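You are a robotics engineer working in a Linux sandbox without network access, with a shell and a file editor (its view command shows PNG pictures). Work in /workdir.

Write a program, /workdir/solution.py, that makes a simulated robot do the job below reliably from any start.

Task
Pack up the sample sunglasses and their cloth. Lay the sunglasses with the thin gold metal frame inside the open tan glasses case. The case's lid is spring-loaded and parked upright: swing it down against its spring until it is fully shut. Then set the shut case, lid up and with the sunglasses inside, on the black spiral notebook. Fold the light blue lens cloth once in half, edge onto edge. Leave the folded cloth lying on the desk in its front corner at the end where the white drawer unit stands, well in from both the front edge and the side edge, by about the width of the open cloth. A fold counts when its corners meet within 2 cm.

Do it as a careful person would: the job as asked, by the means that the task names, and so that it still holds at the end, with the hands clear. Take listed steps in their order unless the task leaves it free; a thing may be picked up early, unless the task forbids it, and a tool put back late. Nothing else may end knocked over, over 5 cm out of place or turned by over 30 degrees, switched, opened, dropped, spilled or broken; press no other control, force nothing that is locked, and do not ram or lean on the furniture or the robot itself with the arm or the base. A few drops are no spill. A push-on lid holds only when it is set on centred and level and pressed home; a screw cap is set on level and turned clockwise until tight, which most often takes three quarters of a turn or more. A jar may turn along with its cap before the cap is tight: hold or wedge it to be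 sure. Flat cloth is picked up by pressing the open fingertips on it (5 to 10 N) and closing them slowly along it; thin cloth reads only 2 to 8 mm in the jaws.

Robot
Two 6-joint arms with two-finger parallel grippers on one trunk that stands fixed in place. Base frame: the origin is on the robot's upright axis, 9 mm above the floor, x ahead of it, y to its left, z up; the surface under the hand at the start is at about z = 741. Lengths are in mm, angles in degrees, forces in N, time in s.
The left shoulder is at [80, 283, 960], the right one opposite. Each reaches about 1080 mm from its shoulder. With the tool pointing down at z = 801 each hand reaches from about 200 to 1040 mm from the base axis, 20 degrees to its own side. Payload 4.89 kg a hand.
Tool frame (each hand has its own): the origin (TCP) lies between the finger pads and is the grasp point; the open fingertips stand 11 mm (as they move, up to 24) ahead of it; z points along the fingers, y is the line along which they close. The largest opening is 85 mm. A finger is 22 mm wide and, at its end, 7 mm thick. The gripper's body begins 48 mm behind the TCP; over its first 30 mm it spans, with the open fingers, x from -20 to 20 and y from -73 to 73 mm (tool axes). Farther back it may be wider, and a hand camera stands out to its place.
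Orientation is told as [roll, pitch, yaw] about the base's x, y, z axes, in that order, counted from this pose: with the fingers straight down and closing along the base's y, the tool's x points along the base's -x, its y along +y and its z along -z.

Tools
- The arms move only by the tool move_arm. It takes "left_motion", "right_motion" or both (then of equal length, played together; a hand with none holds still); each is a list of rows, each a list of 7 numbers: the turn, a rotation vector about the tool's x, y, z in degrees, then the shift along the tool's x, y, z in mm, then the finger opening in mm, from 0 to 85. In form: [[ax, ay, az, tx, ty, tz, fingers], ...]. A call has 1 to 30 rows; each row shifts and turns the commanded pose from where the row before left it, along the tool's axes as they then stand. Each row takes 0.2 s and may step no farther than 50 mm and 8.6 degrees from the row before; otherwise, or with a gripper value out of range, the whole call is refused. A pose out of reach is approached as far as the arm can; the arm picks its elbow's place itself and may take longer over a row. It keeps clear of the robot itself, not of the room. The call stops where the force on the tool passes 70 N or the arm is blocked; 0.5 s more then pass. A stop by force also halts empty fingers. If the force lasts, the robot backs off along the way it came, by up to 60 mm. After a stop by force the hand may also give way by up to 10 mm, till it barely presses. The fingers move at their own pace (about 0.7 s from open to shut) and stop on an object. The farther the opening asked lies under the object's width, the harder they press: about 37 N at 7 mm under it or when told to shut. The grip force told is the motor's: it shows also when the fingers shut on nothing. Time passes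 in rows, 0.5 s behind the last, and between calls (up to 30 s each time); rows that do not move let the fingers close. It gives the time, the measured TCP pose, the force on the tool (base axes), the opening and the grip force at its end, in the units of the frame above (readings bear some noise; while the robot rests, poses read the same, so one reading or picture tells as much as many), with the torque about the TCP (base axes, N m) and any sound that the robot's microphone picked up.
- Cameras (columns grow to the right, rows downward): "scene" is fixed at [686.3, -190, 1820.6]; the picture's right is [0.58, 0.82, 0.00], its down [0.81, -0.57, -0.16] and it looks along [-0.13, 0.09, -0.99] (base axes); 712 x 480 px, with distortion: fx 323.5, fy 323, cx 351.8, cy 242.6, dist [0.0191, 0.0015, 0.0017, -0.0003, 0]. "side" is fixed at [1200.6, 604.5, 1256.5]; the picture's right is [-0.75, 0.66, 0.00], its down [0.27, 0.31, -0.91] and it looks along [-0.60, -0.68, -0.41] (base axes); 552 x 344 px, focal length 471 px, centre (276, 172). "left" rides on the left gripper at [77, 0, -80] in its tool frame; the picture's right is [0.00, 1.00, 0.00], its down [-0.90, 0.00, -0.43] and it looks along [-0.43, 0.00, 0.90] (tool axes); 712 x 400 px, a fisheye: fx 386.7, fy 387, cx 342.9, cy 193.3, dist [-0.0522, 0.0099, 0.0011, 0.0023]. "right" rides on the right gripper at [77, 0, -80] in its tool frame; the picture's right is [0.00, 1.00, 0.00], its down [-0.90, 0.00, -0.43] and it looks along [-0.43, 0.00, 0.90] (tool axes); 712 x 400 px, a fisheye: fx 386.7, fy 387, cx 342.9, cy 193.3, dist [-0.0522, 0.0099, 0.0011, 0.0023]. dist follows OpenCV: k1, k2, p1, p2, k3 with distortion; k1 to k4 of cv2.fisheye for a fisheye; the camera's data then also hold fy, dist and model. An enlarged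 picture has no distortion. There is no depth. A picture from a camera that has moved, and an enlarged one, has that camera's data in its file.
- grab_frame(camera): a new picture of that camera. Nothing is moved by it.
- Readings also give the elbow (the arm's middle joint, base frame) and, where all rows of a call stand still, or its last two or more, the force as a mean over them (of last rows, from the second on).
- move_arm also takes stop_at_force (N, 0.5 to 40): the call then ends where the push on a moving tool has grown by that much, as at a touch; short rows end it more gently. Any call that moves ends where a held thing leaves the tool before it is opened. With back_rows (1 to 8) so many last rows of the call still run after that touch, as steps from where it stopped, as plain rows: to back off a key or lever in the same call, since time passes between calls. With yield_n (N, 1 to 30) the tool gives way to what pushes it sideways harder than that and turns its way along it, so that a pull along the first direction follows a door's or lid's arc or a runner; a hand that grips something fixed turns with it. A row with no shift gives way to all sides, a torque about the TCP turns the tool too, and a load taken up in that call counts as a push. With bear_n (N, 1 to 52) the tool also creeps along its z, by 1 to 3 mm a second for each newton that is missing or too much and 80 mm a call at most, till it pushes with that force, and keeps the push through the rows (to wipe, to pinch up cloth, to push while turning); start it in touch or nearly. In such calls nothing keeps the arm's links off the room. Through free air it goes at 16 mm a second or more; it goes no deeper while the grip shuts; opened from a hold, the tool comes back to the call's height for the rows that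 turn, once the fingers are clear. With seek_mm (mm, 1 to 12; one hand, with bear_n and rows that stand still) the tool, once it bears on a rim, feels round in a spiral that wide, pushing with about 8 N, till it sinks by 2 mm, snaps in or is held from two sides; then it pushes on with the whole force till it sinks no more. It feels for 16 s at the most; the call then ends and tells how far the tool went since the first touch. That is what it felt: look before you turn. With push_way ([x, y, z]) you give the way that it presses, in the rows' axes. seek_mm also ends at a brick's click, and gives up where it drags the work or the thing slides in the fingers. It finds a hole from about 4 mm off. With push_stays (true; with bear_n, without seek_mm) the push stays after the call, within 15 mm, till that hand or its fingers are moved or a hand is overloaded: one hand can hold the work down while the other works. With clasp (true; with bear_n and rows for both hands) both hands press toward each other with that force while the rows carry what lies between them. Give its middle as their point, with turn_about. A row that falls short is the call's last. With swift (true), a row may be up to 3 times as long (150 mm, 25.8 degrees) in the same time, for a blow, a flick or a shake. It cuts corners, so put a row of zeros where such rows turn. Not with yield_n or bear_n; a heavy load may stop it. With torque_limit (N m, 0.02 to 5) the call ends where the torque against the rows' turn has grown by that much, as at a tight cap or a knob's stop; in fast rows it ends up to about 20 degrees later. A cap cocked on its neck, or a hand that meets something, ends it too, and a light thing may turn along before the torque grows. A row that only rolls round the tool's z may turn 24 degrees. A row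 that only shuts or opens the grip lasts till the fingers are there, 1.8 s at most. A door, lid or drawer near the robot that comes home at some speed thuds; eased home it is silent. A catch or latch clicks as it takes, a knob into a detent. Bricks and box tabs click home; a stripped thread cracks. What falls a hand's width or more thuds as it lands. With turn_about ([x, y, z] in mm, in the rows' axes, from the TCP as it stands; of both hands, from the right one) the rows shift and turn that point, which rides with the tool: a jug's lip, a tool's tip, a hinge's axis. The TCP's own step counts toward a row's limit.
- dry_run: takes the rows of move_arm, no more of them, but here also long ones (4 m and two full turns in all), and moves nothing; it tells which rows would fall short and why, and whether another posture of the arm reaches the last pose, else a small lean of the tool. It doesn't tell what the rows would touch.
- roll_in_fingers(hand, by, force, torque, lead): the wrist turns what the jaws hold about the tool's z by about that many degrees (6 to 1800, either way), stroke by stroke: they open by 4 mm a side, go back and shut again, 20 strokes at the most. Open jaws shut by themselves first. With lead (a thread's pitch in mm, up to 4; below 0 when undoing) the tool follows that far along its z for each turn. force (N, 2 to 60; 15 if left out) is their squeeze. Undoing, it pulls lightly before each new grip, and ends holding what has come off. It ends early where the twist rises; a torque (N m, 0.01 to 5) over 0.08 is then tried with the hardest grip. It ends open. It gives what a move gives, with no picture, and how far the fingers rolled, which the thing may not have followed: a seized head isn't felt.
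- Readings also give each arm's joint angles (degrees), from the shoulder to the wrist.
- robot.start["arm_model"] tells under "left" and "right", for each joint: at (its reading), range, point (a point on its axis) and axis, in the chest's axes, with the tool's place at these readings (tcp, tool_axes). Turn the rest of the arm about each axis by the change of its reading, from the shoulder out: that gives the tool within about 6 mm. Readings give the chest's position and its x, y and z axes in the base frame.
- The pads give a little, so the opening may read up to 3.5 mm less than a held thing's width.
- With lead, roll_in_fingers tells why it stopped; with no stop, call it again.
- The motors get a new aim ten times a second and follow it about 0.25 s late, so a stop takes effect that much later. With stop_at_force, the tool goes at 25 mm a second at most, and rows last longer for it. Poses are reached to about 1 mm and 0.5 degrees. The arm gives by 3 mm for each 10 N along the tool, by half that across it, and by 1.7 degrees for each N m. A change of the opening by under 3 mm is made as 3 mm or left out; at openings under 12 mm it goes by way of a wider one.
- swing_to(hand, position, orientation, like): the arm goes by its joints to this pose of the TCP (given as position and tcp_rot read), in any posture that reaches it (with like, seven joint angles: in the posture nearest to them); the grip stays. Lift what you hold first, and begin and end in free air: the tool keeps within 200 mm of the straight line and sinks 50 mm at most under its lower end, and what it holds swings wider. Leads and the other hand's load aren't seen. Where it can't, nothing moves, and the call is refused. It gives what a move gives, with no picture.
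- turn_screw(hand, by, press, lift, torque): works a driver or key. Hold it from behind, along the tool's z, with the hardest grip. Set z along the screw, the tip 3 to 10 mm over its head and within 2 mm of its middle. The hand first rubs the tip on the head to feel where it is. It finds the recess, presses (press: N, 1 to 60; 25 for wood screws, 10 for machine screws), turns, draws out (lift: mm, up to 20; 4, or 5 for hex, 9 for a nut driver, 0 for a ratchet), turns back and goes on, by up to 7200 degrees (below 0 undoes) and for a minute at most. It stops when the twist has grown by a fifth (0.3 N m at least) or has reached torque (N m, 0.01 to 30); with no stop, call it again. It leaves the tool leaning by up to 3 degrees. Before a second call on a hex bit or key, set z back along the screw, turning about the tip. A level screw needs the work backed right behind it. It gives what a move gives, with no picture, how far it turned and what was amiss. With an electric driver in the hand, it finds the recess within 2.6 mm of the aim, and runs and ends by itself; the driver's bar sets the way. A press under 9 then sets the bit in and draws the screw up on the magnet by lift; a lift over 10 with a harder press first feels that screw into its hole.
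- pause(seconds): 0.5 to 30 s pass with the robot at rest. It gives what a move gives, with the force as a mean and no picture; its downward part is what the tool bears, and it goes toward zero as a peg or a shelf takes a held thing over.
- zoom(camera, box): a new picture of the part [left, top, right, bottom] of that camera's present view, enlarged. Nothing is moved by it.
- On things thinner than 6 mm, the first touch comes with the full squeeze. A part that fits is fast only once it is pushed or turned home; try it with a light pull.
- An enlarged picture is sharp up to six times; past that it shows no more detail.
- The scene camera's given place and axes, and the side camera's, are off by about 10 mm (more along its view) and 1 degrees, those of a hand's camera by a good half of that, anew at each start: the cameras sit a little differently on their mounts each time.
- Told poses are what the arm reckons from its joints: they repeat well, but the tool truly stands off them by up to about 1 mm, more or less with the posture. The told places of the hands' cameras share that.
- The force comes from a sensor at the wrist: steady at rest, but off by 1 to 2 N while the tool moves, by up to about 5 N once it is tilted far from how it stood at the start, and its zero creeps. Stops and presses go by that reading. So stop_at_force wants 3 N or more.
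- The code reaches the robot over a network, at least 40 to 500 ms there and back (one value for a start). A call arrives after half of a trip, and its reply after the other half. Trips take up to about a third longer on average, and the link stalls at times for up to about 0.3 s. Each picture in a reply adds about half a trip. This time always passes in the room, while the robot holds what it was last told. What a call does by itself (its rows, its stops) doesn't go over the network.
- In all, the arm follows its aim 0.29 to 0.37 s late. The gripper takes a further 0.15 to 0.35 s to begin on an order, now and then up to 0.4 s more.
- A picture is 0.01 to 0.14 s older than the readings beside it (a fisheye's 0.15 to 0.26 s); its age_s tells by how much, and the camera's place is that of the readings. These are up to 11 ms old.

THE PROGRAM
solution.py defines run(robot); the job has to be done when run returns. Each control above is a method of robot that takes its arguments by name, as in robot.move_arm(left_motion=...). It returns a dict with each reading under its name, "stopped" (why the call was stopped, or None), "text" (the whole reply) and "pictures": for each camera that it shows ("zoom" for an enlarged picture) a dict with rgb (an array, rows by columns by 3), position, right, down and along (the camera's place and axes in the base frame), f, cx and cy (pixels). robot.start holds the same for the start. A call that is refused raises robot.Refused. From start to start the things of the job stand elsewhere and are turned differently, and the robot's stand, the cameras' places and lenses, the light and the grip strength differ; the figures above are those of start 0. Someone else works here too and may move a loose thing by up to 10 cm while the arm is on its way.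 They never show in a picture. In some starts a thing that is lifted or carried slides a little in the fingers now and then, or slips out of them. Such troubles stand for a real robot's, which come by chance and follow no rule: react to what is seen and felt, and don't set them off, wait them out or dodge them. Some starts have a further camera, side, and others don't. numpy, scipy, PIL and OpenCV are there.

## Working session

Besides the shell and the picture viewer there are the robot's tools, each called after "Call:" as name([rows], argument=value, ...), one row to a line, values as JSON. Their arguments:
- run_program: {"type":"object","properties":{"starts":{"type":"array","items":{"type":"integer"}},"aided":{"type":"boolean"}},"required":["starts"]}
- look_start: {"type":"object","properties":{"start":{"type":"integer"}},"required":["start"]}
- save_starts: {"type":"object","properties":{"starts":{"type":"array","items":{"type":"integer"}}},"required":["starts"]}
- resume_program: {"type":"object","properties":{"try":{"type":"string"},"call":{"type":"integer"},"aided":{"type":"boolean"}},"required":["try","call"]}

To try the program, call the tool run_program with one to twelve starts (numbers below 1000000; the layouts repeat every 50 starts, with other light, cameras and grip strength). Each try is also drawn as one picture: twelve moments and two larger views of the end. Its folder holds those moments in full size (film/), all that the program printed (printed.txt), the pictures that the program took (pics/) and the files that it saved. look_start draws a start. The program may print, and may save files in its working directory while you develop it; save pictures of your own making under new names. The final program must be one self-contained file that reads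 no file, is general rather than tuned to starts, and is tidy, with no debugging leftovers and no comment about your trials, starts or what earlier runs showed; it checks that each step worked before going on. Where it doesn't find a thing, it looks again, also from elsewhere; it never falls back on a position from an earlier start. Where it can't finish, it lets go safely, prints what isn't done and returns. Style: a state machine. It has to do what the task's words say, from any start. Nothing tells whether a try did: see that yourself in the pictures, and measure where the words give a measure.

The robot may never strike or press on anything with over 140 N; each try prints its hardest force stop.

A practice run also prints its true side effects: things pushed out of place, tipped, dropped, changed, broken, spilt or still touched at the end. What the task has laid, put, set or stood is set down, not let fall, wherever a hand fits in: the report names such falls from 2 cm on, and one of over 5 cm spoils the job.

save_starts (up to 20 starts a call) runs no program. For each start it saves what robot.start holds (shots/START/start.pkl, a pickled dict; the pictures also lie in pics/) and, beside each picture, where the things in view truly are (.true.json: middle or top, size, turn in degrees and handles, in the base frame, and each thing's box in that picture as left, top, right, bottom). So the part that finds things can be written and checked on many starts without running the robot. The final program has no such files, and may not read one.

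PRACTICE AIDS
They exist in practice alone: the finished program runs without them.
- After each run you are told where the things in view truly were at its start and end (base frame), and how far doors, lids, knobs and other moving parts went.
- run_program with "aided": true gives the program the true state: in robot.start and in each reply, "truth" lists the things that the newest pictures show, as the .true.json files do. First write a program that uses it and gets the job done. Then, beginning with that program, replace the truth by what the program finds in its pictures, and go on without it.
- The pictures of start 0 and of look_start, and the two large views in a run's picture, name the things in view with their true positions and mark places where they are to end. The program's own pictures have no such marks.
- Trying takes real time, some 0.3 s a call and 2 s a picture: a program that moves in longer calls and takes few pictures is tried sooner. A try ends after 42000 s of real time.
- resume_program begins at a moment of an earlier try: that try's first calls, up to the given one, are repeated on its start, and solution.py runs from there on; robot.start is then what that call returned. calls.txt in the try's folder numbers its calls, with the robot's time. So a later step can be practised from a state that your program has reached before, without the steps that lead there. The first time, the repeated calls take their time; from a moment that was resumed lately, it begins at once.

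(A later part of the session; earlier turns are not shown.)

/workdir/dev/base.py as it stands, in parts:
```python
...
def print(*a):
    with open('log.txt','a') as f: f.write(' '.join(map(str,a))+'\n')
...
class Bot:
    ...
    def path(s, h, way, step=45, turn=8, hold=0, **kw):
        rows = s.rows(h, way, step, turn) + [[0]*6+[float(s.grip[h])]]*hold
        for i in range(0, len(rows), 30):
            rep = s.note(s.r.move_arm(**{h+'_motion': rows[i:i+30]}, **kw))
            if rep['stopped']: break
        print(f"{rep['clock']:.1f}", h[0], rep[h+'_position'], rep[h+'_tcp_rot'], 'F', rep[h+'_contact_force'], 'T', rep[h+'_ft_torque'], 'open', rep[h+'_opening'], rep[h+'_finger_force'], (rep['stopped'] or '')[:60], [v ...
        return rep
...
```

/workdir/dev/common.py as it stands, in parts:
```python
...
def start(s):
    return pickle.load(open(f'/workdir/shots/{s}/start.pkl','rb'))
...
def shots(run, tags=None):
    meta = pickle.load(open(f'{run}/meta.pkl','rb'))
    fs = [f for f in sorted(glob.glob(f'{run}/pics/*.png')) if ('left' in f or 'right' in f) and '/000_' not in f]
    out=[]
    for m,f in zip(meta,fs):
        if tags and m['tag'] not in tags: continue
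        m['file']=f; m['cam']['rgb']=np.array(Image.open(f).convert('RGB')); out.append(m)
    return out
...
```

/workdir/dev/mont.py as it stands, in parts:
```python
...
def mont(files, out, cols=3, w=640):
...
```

View /workdir/dev/m.png

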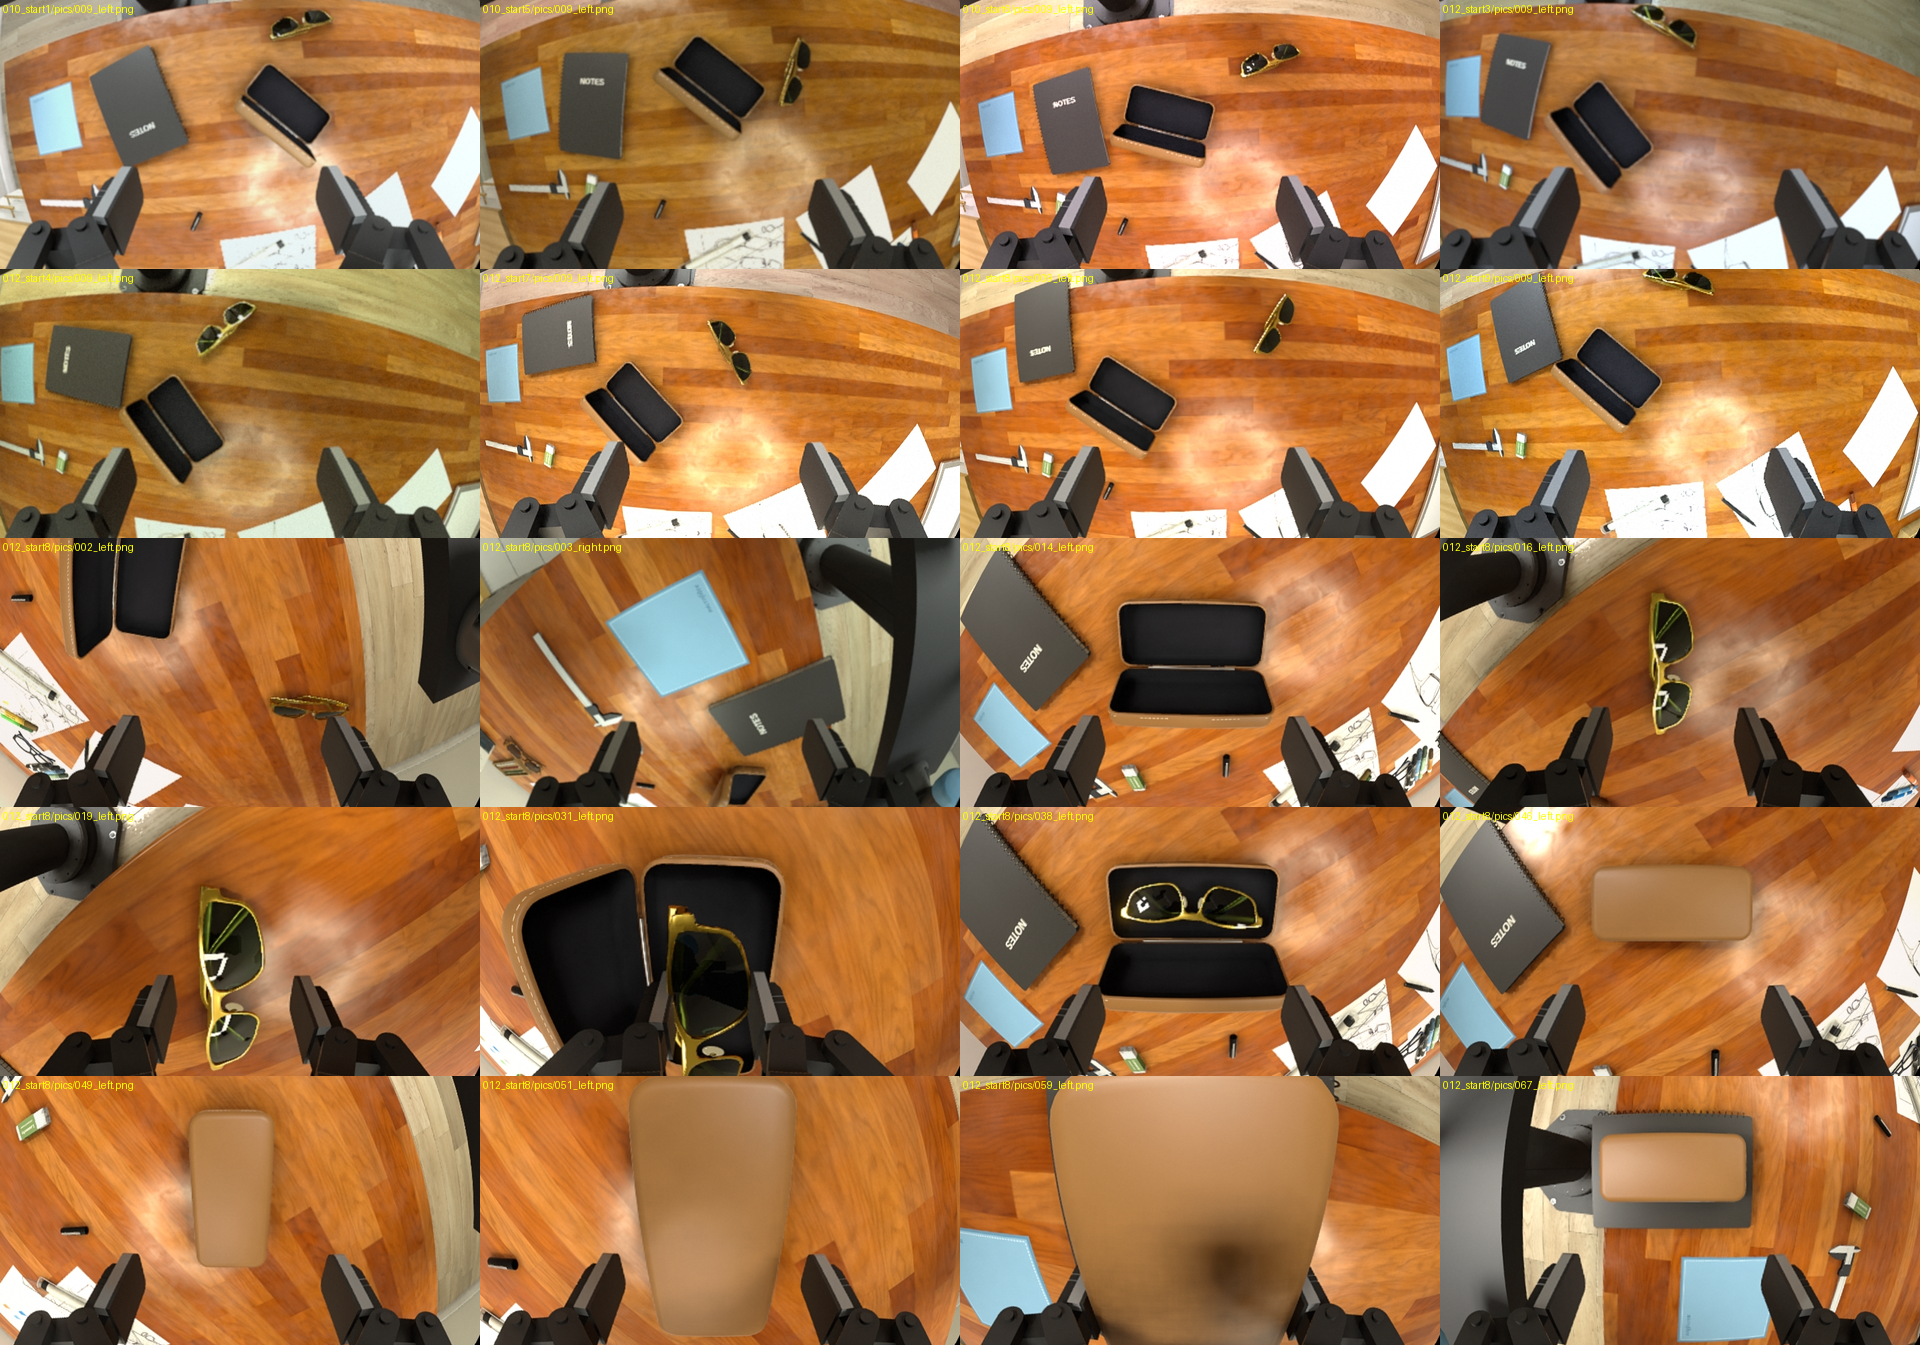

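```bash
cd /workdir && ls && ls dev runs && cat dev/base.py && cat dev/e5.py && cat dev/common.py dev/mont.py
```

```text
dev
pics
runs
shots
solution.py
start0
dev:
base.py
common.py
e1.py
e2.py
e3.py
e4.py
e5.py
e6.py
m.png
m2.png
m_scene.png
mont.py
t1.py

runs:
003_start2
004_start2
005_start2
006_start2
007_start2
008_start2
009_start2
010_start1
010_start3
010_start4
010_start5
010_start6
010_start7
011_start3
011_start7
012_start10
012_start11
012_start12
012_start3
012_start4
012_start7
012_start8
012_start9
import numpy as np, cv2, pickle, json
from scipy.spatial.transform import Rotation as Rot
def print(*a):
    with open('log.txt','a') as f: f.write(' '.join(map(str,a))+'\n')
R0 = np.diag([-1.0, 1.0, -1.0])
def rpy(r, p, y):
    return Rot.from_euler('xyz', [r, p, y], degrees=True).as_matrix() @ R0
class Bot:
    def __init__(s, robot):
        s.r = robot
        if 'left_opening' not in robot.start: robot.start.update(robot.pause(seconds=0.5))
        s.last = dict(robot.start); s.grip = {h: min(85, robot.start[h+'_opening']) for h in ('left','right')}
        s.T = {}; s.cams = {}
        s.note(robot.start)
    def note(s, rep):
        s.last.update(rep); s.cams.update(rep.get('pictures') or {})
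        tr = rep.get('truth')
        if tr:
            for t in (tr['things'] if isinstance(tr, dict) and 'things' in tr else tr): s.T[t['name']] = t
        return rep
    def pose(s, h):
        return np.array(s.last[h+'_position']), rpy(*s.last[h+'_tcp_rot'])
    def rows(s, h, way, step=45, turn=8):
        p, R = s.pose(h); rows = []
        for q, Q, g in way:
            q = p if q is None else np.array(q, float); Q = R if Q is None else Q
            if g is not None: s.grip[h] = g
            rv = Rot.from_matrix(R.T @ Q).as_rotvec(degrees=True)
            n = max(1, int(np.ceil(max(np.linalg.norm(q-p)/step, np.linalg.norm(rv)/turn))))
            dR = Rot.from_rotvec(rv/n, degrees=True).as_matrix(); d = (q-p)/n
            for i in range(n):
                rows.append([*map(float, rv/n), *map(float, R.T @ d), float(s.grip[h])]); R = R @ dR
            p = q
        return rows
    def path(s, h, way, step=45, turn=8, hold=0, **kw):
        rows = s.rows(h, way, step, turn) + [[0]*6+[float(s.grip[h])]]*hold
        for i in range(0, len(rows), 30):
            rep = s.note(s.r.move_arm(**{h+'_motion': rows[i:i+30]}, **kw))
            if rep['stopped']: break
        print(f"{rep['clock']:.1f}", h[0], rep[h+'_position'], rep[h+'_tcp_rot'], 'F', rep[h+'_contact_force'], 'T', rep[h+'_ft_torque'], 'open', rep[h+'_opening'], rep[h+'_finger_force'], (rep['stopped'] or '')[:60], [v for k,v in rep.items() if 'sound' in k or 'hear' in k] or '')
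        return rep
    def go(s, h, p=None, R=None, g=None, **kw):
        return s.path(h, [(p, R, g)], **kw)
    def pic(s, cam):
        return s.note(s.r.grab_frame(camera=cam))['pictures'][cam]
    def zoom(s, cam, box):
        return s.note(s.r.zoom(camera=cam, box=[int(b) for b in box]))['pictures']['zoom']
def project(c, P):
    d = np.asarray(P, float) - c['position']
    X, Y, Z = d @ c['right'], d @ c['down'], d @ c['along']
    x, y = X/Z, Y/Z
    if c.get('model') == 'fisheye':
        r = np.hypot(X, Y) + 1e-9; t = np.arctan2(r, Z); k = c['dist']
        td = t*(1+k[0]*t**2+k[1]*t**4+k[2]*t**6+k[3]*t**8); x, y = X/r*td, Y/r*td
    elif c.get('dist') is not None:
        k1,k2,p1,p2,k3 = c['dist']; r2 = x*x+y*y; q = 1+k1*r2+k2*r2**2+k3*r2**3
        x, y = x*q+2*p1*x*y+p2*(r2+2*x*x), y*q+p1*(r2+2*y*y)+2*p2*x*y
    return np.stack([c['cx']+c['f']*x, c['cy']+c.get('fy', c['f'])*y], -1)
def dirv(a): return np.array([np.cos(np.radians(a)), np.sin(np.radians(a)), 0.0])
UP = np.array([0, 0, 1.0])
def wrap(a, m=360): return (a + m/2) % m - m/2
def side(b, P, w=60, cam='side'):
    c = b.cams.get(cam) or b.pic(cam); u = project(c, P); H, W = c['rgb'].shape[:2]
    u = np.clip(u, [w, w*.7], [W-w, H-w*.7])
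    return b.zoom(cam, [u[0]-w, u[1]-w*.7, u[0]+w, u[1]+w*.7])
def tell(b, *names):
    for n in names:
        t = b.T[n]; print('   ', n, {k: t[k] for k in ('centre', 'yaw', 'tilt', 'now', 'foot_top_z', 'own_corners', 'top_z', 'lies_open') if k in t})
def run(robot):
    b = Bot(robot); h = 'left'; meta = []
    note0 = b.note; prev = {}
    def note(rep):
        note0(rep)
        for n, t in b.T.items():
            if n in ('gold sunglasses', 'tan glasses case', 'notebook', 'lens cloth', 'eraser', 'caliper'):
                c = np.array(t['centre'])
                if n in prev and np.abs(c-prev[n]).max() > 2: print('      MOVED', n, prev[n], c, t.get('yaw'), t.get('tilt'))
                prev[n] = c
        return rep
    b.note = note
    def pic(h, tag):
        p = b.pic(h)
        meta.append(dict(tag=tag, hand=h, pos=b.last[h+'_position'], rot=b.last[h+'_tcp_rot'], opening=b.last[h+'_opening'], truth=json.loads(json.dumps(b.T, default=lambda a: a.tolist())), cam={k: v for k, v in p.items() if k != 'rgb'}))
        pickle.dump(meta, open('meta.pkl', 'wb'))
    def both(L, Rr):
        a = b.rows('left', [L]); c = b.rows('right', [Rr]); n = max(len(a), len(c))+2
        a += [[0]*6+[85]]*(n-len(a)); c += [[0]*6+[85]]*(n-len(c))
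        r = b.note(robot.move_arm(left_motion=a, right_motion=c)); print('both', r['clock'], np.round(L[0]), r['left_position'], np.round(Rr[0]), r['right_position'], r['stopped'])
    def view(P, yaw, pitch, dist):
        R = rpy(0, pitch, yaw); al = R @ np.array([-0.29, 0, 0.957])
        return (np.array(P) - al*dist - R @ np.array([77, 0, -80]), R, 85)
    A, B = [470, 330, 750], [450, -170, 750]
    for tag, yaw, pitch, dist in (('cal1', 70, -10, 340), ('cal2', -70, 0, 320), ('survey', 0, 17, 500)):
        both(view(A, yaw, pitch, dist), view(B, yaw, pitch, dist)); pic('left', tag); pic('right', tag)
    b.go('right', [480, -330, 1080], rpy(0, 0, 0))
    N, ny = np.array(b.T['notebook']['centre']), 0
    z0 = b.T['notebook']['foot_top_z'][0]
    def where(n):
        t = b.T[n]; return np.array([*t['centre'][:2], z0]), t['yaw']
    C, cy = where('tan glasses case')
    b.path(h, [view(C, cy+90, 0, 310)], hold=1); pic(h, 'case')
    for k in range(3):
        G, gy = where('gold sunglasses'); y = wrap(gy, 180); G -= dirv(y)*28; R = rpy(0, 0, y)
        b.go(h, G+UP*150, R, 60, hold=1); pic(h, 'ghover')
        G, gy = where('gold sunglasses'); y = wrap(gy, 180); G -= dirv(y)*28; R = rpy(0, 0, y)
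        b.path(h, [(G+UP*150, R, 56), (G+UP*65, R, 56)], step=25, hold=1); pic(h, 'glow')
        if np.linalg.norm(where('gold sunglasses')[0]-G-dirv(y)*28) > 9:
            b.go(h, G+UP*150); continue
        b.go(h, G+UP*28, R, step=10)
        b.go(h, g=42); b.go(h, g=32, hold=2); pic(h, 'ggrip')
        b.go(h, G+UP*140, step=20); pic(h, 'glift')
        if b.last['left_finger_force'] < 5: print('LOST'); b.go(h, b.pose(h)[0]+UP*80, g=85, hold=3); pic(h, 'lost'); side(b, where('gold sunglasses')[0]); return
        C, cy = where('tan glasses case'); R = rpy(-10, 0, cy+180); tip = C+UP*12+dirv(cy)*28
        b.go(h, tip-R[:,2]*135, R, step=25, hold=1); pic(h, 'chigh')
        if b.last['left_finger_force'] < 5: print('LOST'); b.go(h, b.pose(h)[0]+UP*80, g=85, hold=3); pic(h, 'lost'); side(b, where('gold sunglasses')[0]); return
        C, cy = where('tan glasses case'); R = rpy(-10, 0, cy+180); tip = C+UP*12+dirv(cy)*28
        b.path(h, [(tip-R[:,2]*135, R, None), (tip-R[:,2]*60, R, None)], step=20, hold=1); pic(h, 'clow')
        if b.last['left_finger_force'] < 5: print('LOST'); b.go(h, tip-R[:,2]*150); continue
        b.go(h, tip-R[:,2]*18, R, step=3, stop_at_force=3)
        b.go(h, g=45, hold=2)
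        b.go(h, tip-R[:,2]*150, R, step=15)
        break
    C, cy = where('tan glasses case')
    b.path(h, [view(C, cy+90, 0, 270)], hold=1); pic(h, 'filled'); tell(b, 'gold sunglasses', 'tan glasses case')
    C, cy = where('tan glasses case')
    v = dirv(cy+90); H = C + v*39.5 + UP*22; R = rpy(0, 0, cy+90)
    def pt(th):
        t = 1 if th > 90 else 21; a = np.radians(th)
        return H + 78*(-v*np.cos(a)+UP*np.sin(a)) + t*(v*np.sin(a)+UP*np.cos(a)) + v*(12-t)
    b.path(h, [(pt(100)+UP*60, R, 40), (pt(100)+UP*32, R, 40)], step=25, hold=1); pic(h, 'lid')
    b.go(h, pt(100)+UP*12, R, step=2, stop_at_force=3)
    off = b.pose(h)[0] - pt(100)
    b.path(h, [(pt(a)+off-UP*np.interp(a, [60, 80, 97, 100], [0, 1.7, 1.7, 1]), R, None) for a in range(99, 20, -3)]); tell(b, 'tan case lid')
    b.go(h, b.pose(h)[0]+UP*80)
    b.path(h, [view(C, cy+90, 17, 300)], hold=1); pic(h, 'shut')
    for k in range(3):
        C, cy = where('tan glasses case'); y = wrap(cy, 180); R = rpy(0, 0, y)
        b.go(h, C+UP*190-dirv(y)*25, R, 85, hold=1); pic(h, 'shover')
        C, cy = where('tan glasses case'); y = wrap(cy, 180); R = rpy(0, 0, y)
        b.go(h, C+UP*75, R, 85, step=25, hold=1); pic(h, 'slow')
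        C, cy = where('tan glasses case')
        b.go(h, C+UP*22, R, step=4, stop_at_force=5)
        b.go(h, g=68, hold=3); pic(h, 'sgrip')
        b.go(h, C+UP*55, step=10)
        if b.last['left_finger_force'] < 5: print('LOST'); b.go(h, g=85); b.go(h, b.pose(h)[0]+UP*100); continue
        N, ny = where('notebook'); R = rpy(0, 0, wrap(ny+90-20, 180)+20)
        b.go(h, N+UP*55, R, step=25, hold=1); pic(h, 'nlow')
        if b.last['left_finger_force'] < 5: print('LOST'); b.go(h, g=85); b.go(h, b.pose(h)[0]+UP*100); continue
        N, ny = where('notebook'); b.go(h, N+UP*55, R, step=25)
        b.go(h, N+UP*25, R, step=2, stop_at_force=4)
        b.go(h, g=85, hold=2); b.go(h, N+UP*150, R, step=20)
        break
    b.path(h, [view(N, wrap(ny, 180), 17, 340)], hold=1); pic(h, 'set')
    b.go(h, [500, 400, 1050], rpy(0,0,0))
    h = 'right'
    def cloth():
        co = np.array(b.T['lens cloth']['own_corners']); L = co.mean(0); L[2] = z0
        e = co[2]-co[1]; return L, np.degrees(np.arctan2(e[1], e[0])), co
    L, yaw, co = cloth()
    b.path(h, [view(L, yaw+90, 10, 340)], hold=1); pic(h, 'cloth')
    L, yaw, co = cloth(); d = dirv(yaw); R = rpy(0, 0, yaw+90)
    w, inn = 25, 18
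    P = L - d*(75-inn+w/2)
    b.path(h, [(P+UP*70, R, w), (P+UP*32, R, w)], step=30)
    b.go(h, P+UP*10, R, step=2, stop_at_force=3)
    b.path(h, [(None, None, x) for x in [w, w, 21, 17, 13, 0]], hold=4, bear_n=7)
    tip = b.pose(h)[0].copy(); tip[2] = z0
    b.path(h, [(tip+UP*30, R, None), (tip+UP*30-d*40, R, None)], step=6); tip -= d*40; pic(h, 'pinched'); tell(b, 'lens cloth')
    S = 113
    def arc(a):
        Q = Rot.from_rotvec(dirv(yaw+90)*45*min(1, a/150), degrees=True).as_matrix() @ R
        t = tip + d*S/2*(1-np.cos(np.radians(a))) + UP*(55*np.sin(np.radians(a))+12*a/180+1)
        return (t - Q[:, 2]*23.5, Q, None)
    b.path(h, [arc(a) for a in range(12, 133, 8)]); pic(h, 'mid'); tell(b, 'lens cloth')
    b.path(h, [arc(a) for a in range(140, 181, 8)])
    b.go(h, g=14, hold=2)
    p, Q = b.pose(h)
    b.go(h, p-Q[:,2]*40, step=8)
    b.path(h, [view(L, yaw+90, 10, 280)], hold=1); pic(h, 'folded'); tell(b, 'lens cloth')
import json, pickle, glob, numpy as np
def truth(s):
    out={}
    for f in sorted(glob.glob(f'/workdir/shots/{s}/pics/*.true.json')):
        for t in json.load(open(f))['things']:
            out.setdefault(t['name'],t)
    return out
def start(s):
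    return pickle.load(open(f'/workdir/shots/{s}/start.pkl','rb'))
from PIL import Image
import os
def shots(run, tags=None):
    meta = pickle.load(open(f'{run}/meta.pkl','rb'))
    fs = [f for f in sorted(glob.glob(f'{run}/pics/*.png')) if ('left' in f or 'right' in f) and '/000_' not in f]
    out=[]
    for m,f in zip(meta,fs):
        if tags and m['tag'] not in tags: continue
        m['file']=f; m['cam']['rgb']=np.array(Image.open(f).convert('RGB')); out.append(m)
    return out
AIDED=[f'/workdir/runs/010_start{s}' for s in (1,5,6)]+[f'/workdir/runs/012_start{s}' for s in (3,4,7,8,9,10,11,12)]
import sys
from PIL import Image, ImageDraw
def mont(files, out, cols=3, w=640):
    ims=[Image.open(f).convert('RGB') if isinstance(f,str) else Image.fromarray(f) for f in files]
    ims=[m.resize((w,int(m.height*w/m.width)),Image.LANCZOS) for m in ims]
    h=max(m.height for m in ims); rows=(len(ims)+cols-1)//cols
    W=Image.new('RGB',(w*cols,h*rows))
    for i,m in enumerate(ims):
        if isinstance(files[i],str): ImageDraw.Draw(m).text((3,3),'/'.join(files[i].split('/')[-3:]),fill=(255,255,0))
        W.paste(m,(w*(i%cols),h*(i//cols)))
    W.save(out)
if __name__=='__main__':
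    mont(sys.argv[3:], '/workdir/dev/m.png', int(sys.argv[1]), int(sys.argv[2]))
```

```bash
cd /workdir && python3 -c "
import sys; sys.path.insert(0,'dev')
from common import *
from mont import mont
s=shots('runs/012_start10')
for m in s: print(m['tag'],m['hand'],m['pos'],m['rot'],m['file'][-14:])
print({k:v for k,v in s[0]['cam'].items() if k!='rgb'})
mont([m['file'] for m in s[:24]],'dev/m.png',4,480)
st=start(0); print(st['arm_model'])
"
```

```text
cal1 left [447.8, 270.1, 987.6] [-0.3, -10.0, 70.0] s/002_left.png
cal1 right [427.7, -229.8, 988.0] [-0.2, -10.1, 70.1] /003_right.png
cal2 left [464.8, 344.7, 976.0] [-0.4, 0.1, -70.0] s/006_left.png
cal2 right [445.2, -155.8, 975.9] [-0.1, 0.1, -70.1] /007_right.png
survey left [520.4, 329.3, 1151.8] [0.0, 17.0, 0.2] s/009_left.png
survey right [501.0, -169.2, 1151.2] [-0.2, 17.1, 0.0] /010_right.png
case left [541.1, 298.3, 956.9] [0.0, 0.1, -76.8] s/014_left.png
ghover left [419.6, 459.5, 889.1] [0.0, 0.0, -12.2] s/017_left.png
glow left [418.2, 458.7, 805.7] [0.0, 0.0, -12.2] s/019_left.png
ggrip left [418.5, 459.1, 768.6] [0.0, 0.0, -11.8] s/024_left.png
glift left [418.4, 459.2, 879.9] [0.0, 0.1, -11.7] s/026_left.png
chigh left [510.6, 300.9, 885.2] [-9.8, -0.2, 12.9] s/029_left.png
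clow left [513.0, 289.1, 810.8] [-10.1, 0.2, 12.9] s/031_left.png
filled left [542.8, 289.3, 918.5] [0.3, -0.2, -76.8] s/038_left.png
lid left [557.7, 225.0, 870.9] [0.0, 0.2, -77.2] s/040_left.png
shut left [554.4, 237.9, 940.7] [-0.2, 17.2, -77.1] s/046_left.png
shover left [520.2, 276.0, 929.4] [0.0, 0.0, 13.2] s/049_left.png
slow left [544.9, 281.0, 815.2] [0.0, 0.0, 13.1] s/051_left.png
sgrip left [545.9, 280.4, 762.2] [0.0, 0.0, 12.6] s/055_left.png
nlow left [446.1, 78.6, 795.4] [-0.2, -0.2, -8.9] s/059_left.png
set left [454.3, 129.2, 981.0] [0.0, 16.8, 81.1] s/067_left.png
cloth right [506.4, -139.9, 985.0] [0.0, 10.3, 90.9] /071_right.png
pinched right [396.7, -161.3, 767.7] [0.0, 0.0, 90.6] /077_right.png
mid right [507.1, -160.7, 808.0] [39.7, -0.1, 90.9] /080_right.png
folded right [506.1, -132.7, 926.7] [0.1, 9.8, 90.4] /086_right.png
{'position': array([ 417.2,  185.7, 1052.5]), 'right': array([-0.9395,  0.3424, -0.0052]), 'down': array([0.2758, 0.7658, 0.581 ]), 'along': array([ 0.203 ,  0.5445, -0.8139]), 'f': 386.7, 'cx': 342.9, 'cy': 193.3, 'fy': 387.0, 'dist': array([-0.0522,  0.0099,  0.0011,  0.0023]), 'model': 'fisheye', 'age_s': 0.182}
{'left': {'at': [-8.19, 3.99, 0.0, 100.61, 104.61, 90.01, -8.19], 'range': [[-170.0, 170.0], [-95.0, 112.0], [0.0, 0.0], [2.0, 164.0], [-66.0, 273.0], [-170.0, 170.0], [-175.0, 175.0]], 'point': [[60.0, 420.0, 0.0], [79.7, 283.4, 0.0], [79.7, 283.4, 0.0], [90.3, 417.3, 424.0], [465.8, 471.3, 325.2], [483.9, 345.6, 325.2], [582.8, 359.9, 225.2]], 'axis': [[0.0, 0.0, -1.0], [-0.1425, 0.9898, 0.0], [0.0, 0.0, 0.0], [-0.1425, 0.9898, 0.0], [0.1425, -0.9898, 0.0], [0.9898, 0.1425, 0.0002], [-0.0001, -0.0002, 1.0]], 'slides': [False, False, False, False, False, False, False], 'tcp': [582.9, 359.9, 83.1], 'tool_axes': [[-1.0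, 0.0, -0.0001], [0.0, 1.0, 0.0002], [0.0001, 0.0002, -1.0]]}, 'right': {'at': [3.12, 10.49, 0.0, 93.01, 103.49, 90.0, 3.13], 'range': [[-170.0, 170.0], [-95.0, 112.0], [0.0, 0.0], [2.0, 164.0], [-66.0, 273.0], [-170.0, 170.0], [-175.0, 175.0]], 'point': [[60.0, -420.0, 0.0], [52.5, -282.2, 0.0], [52.5, -282.2, 0.0], [136.9, -408.8, 417.9], [517.5, -388.0, 326.4], [510.6, -261.2, 326.4], [610.4, -255.8, 226.4]], 'axis': [[0.0, 0.0, 1.0], [-0.0545, 0.9985, 0.0], [0.0, 0.0, 0.0], [-0.0545, 0.9985, 0.0], [0.0545, -0.9985, 0.0], [-0.9985, -0.0545, 0.0001], [-0.0001, 0.0, -1.0]], 'slides': [False, False, False, False, False, False, False], 'tcp': [610.4, -255.8, 84.3], 'tool_axes': [[-1.0, 0.0001, 0.0001], [0.0001, 1.0, 0.0], [-0.0001, 0.0, -1.0]]}}
```

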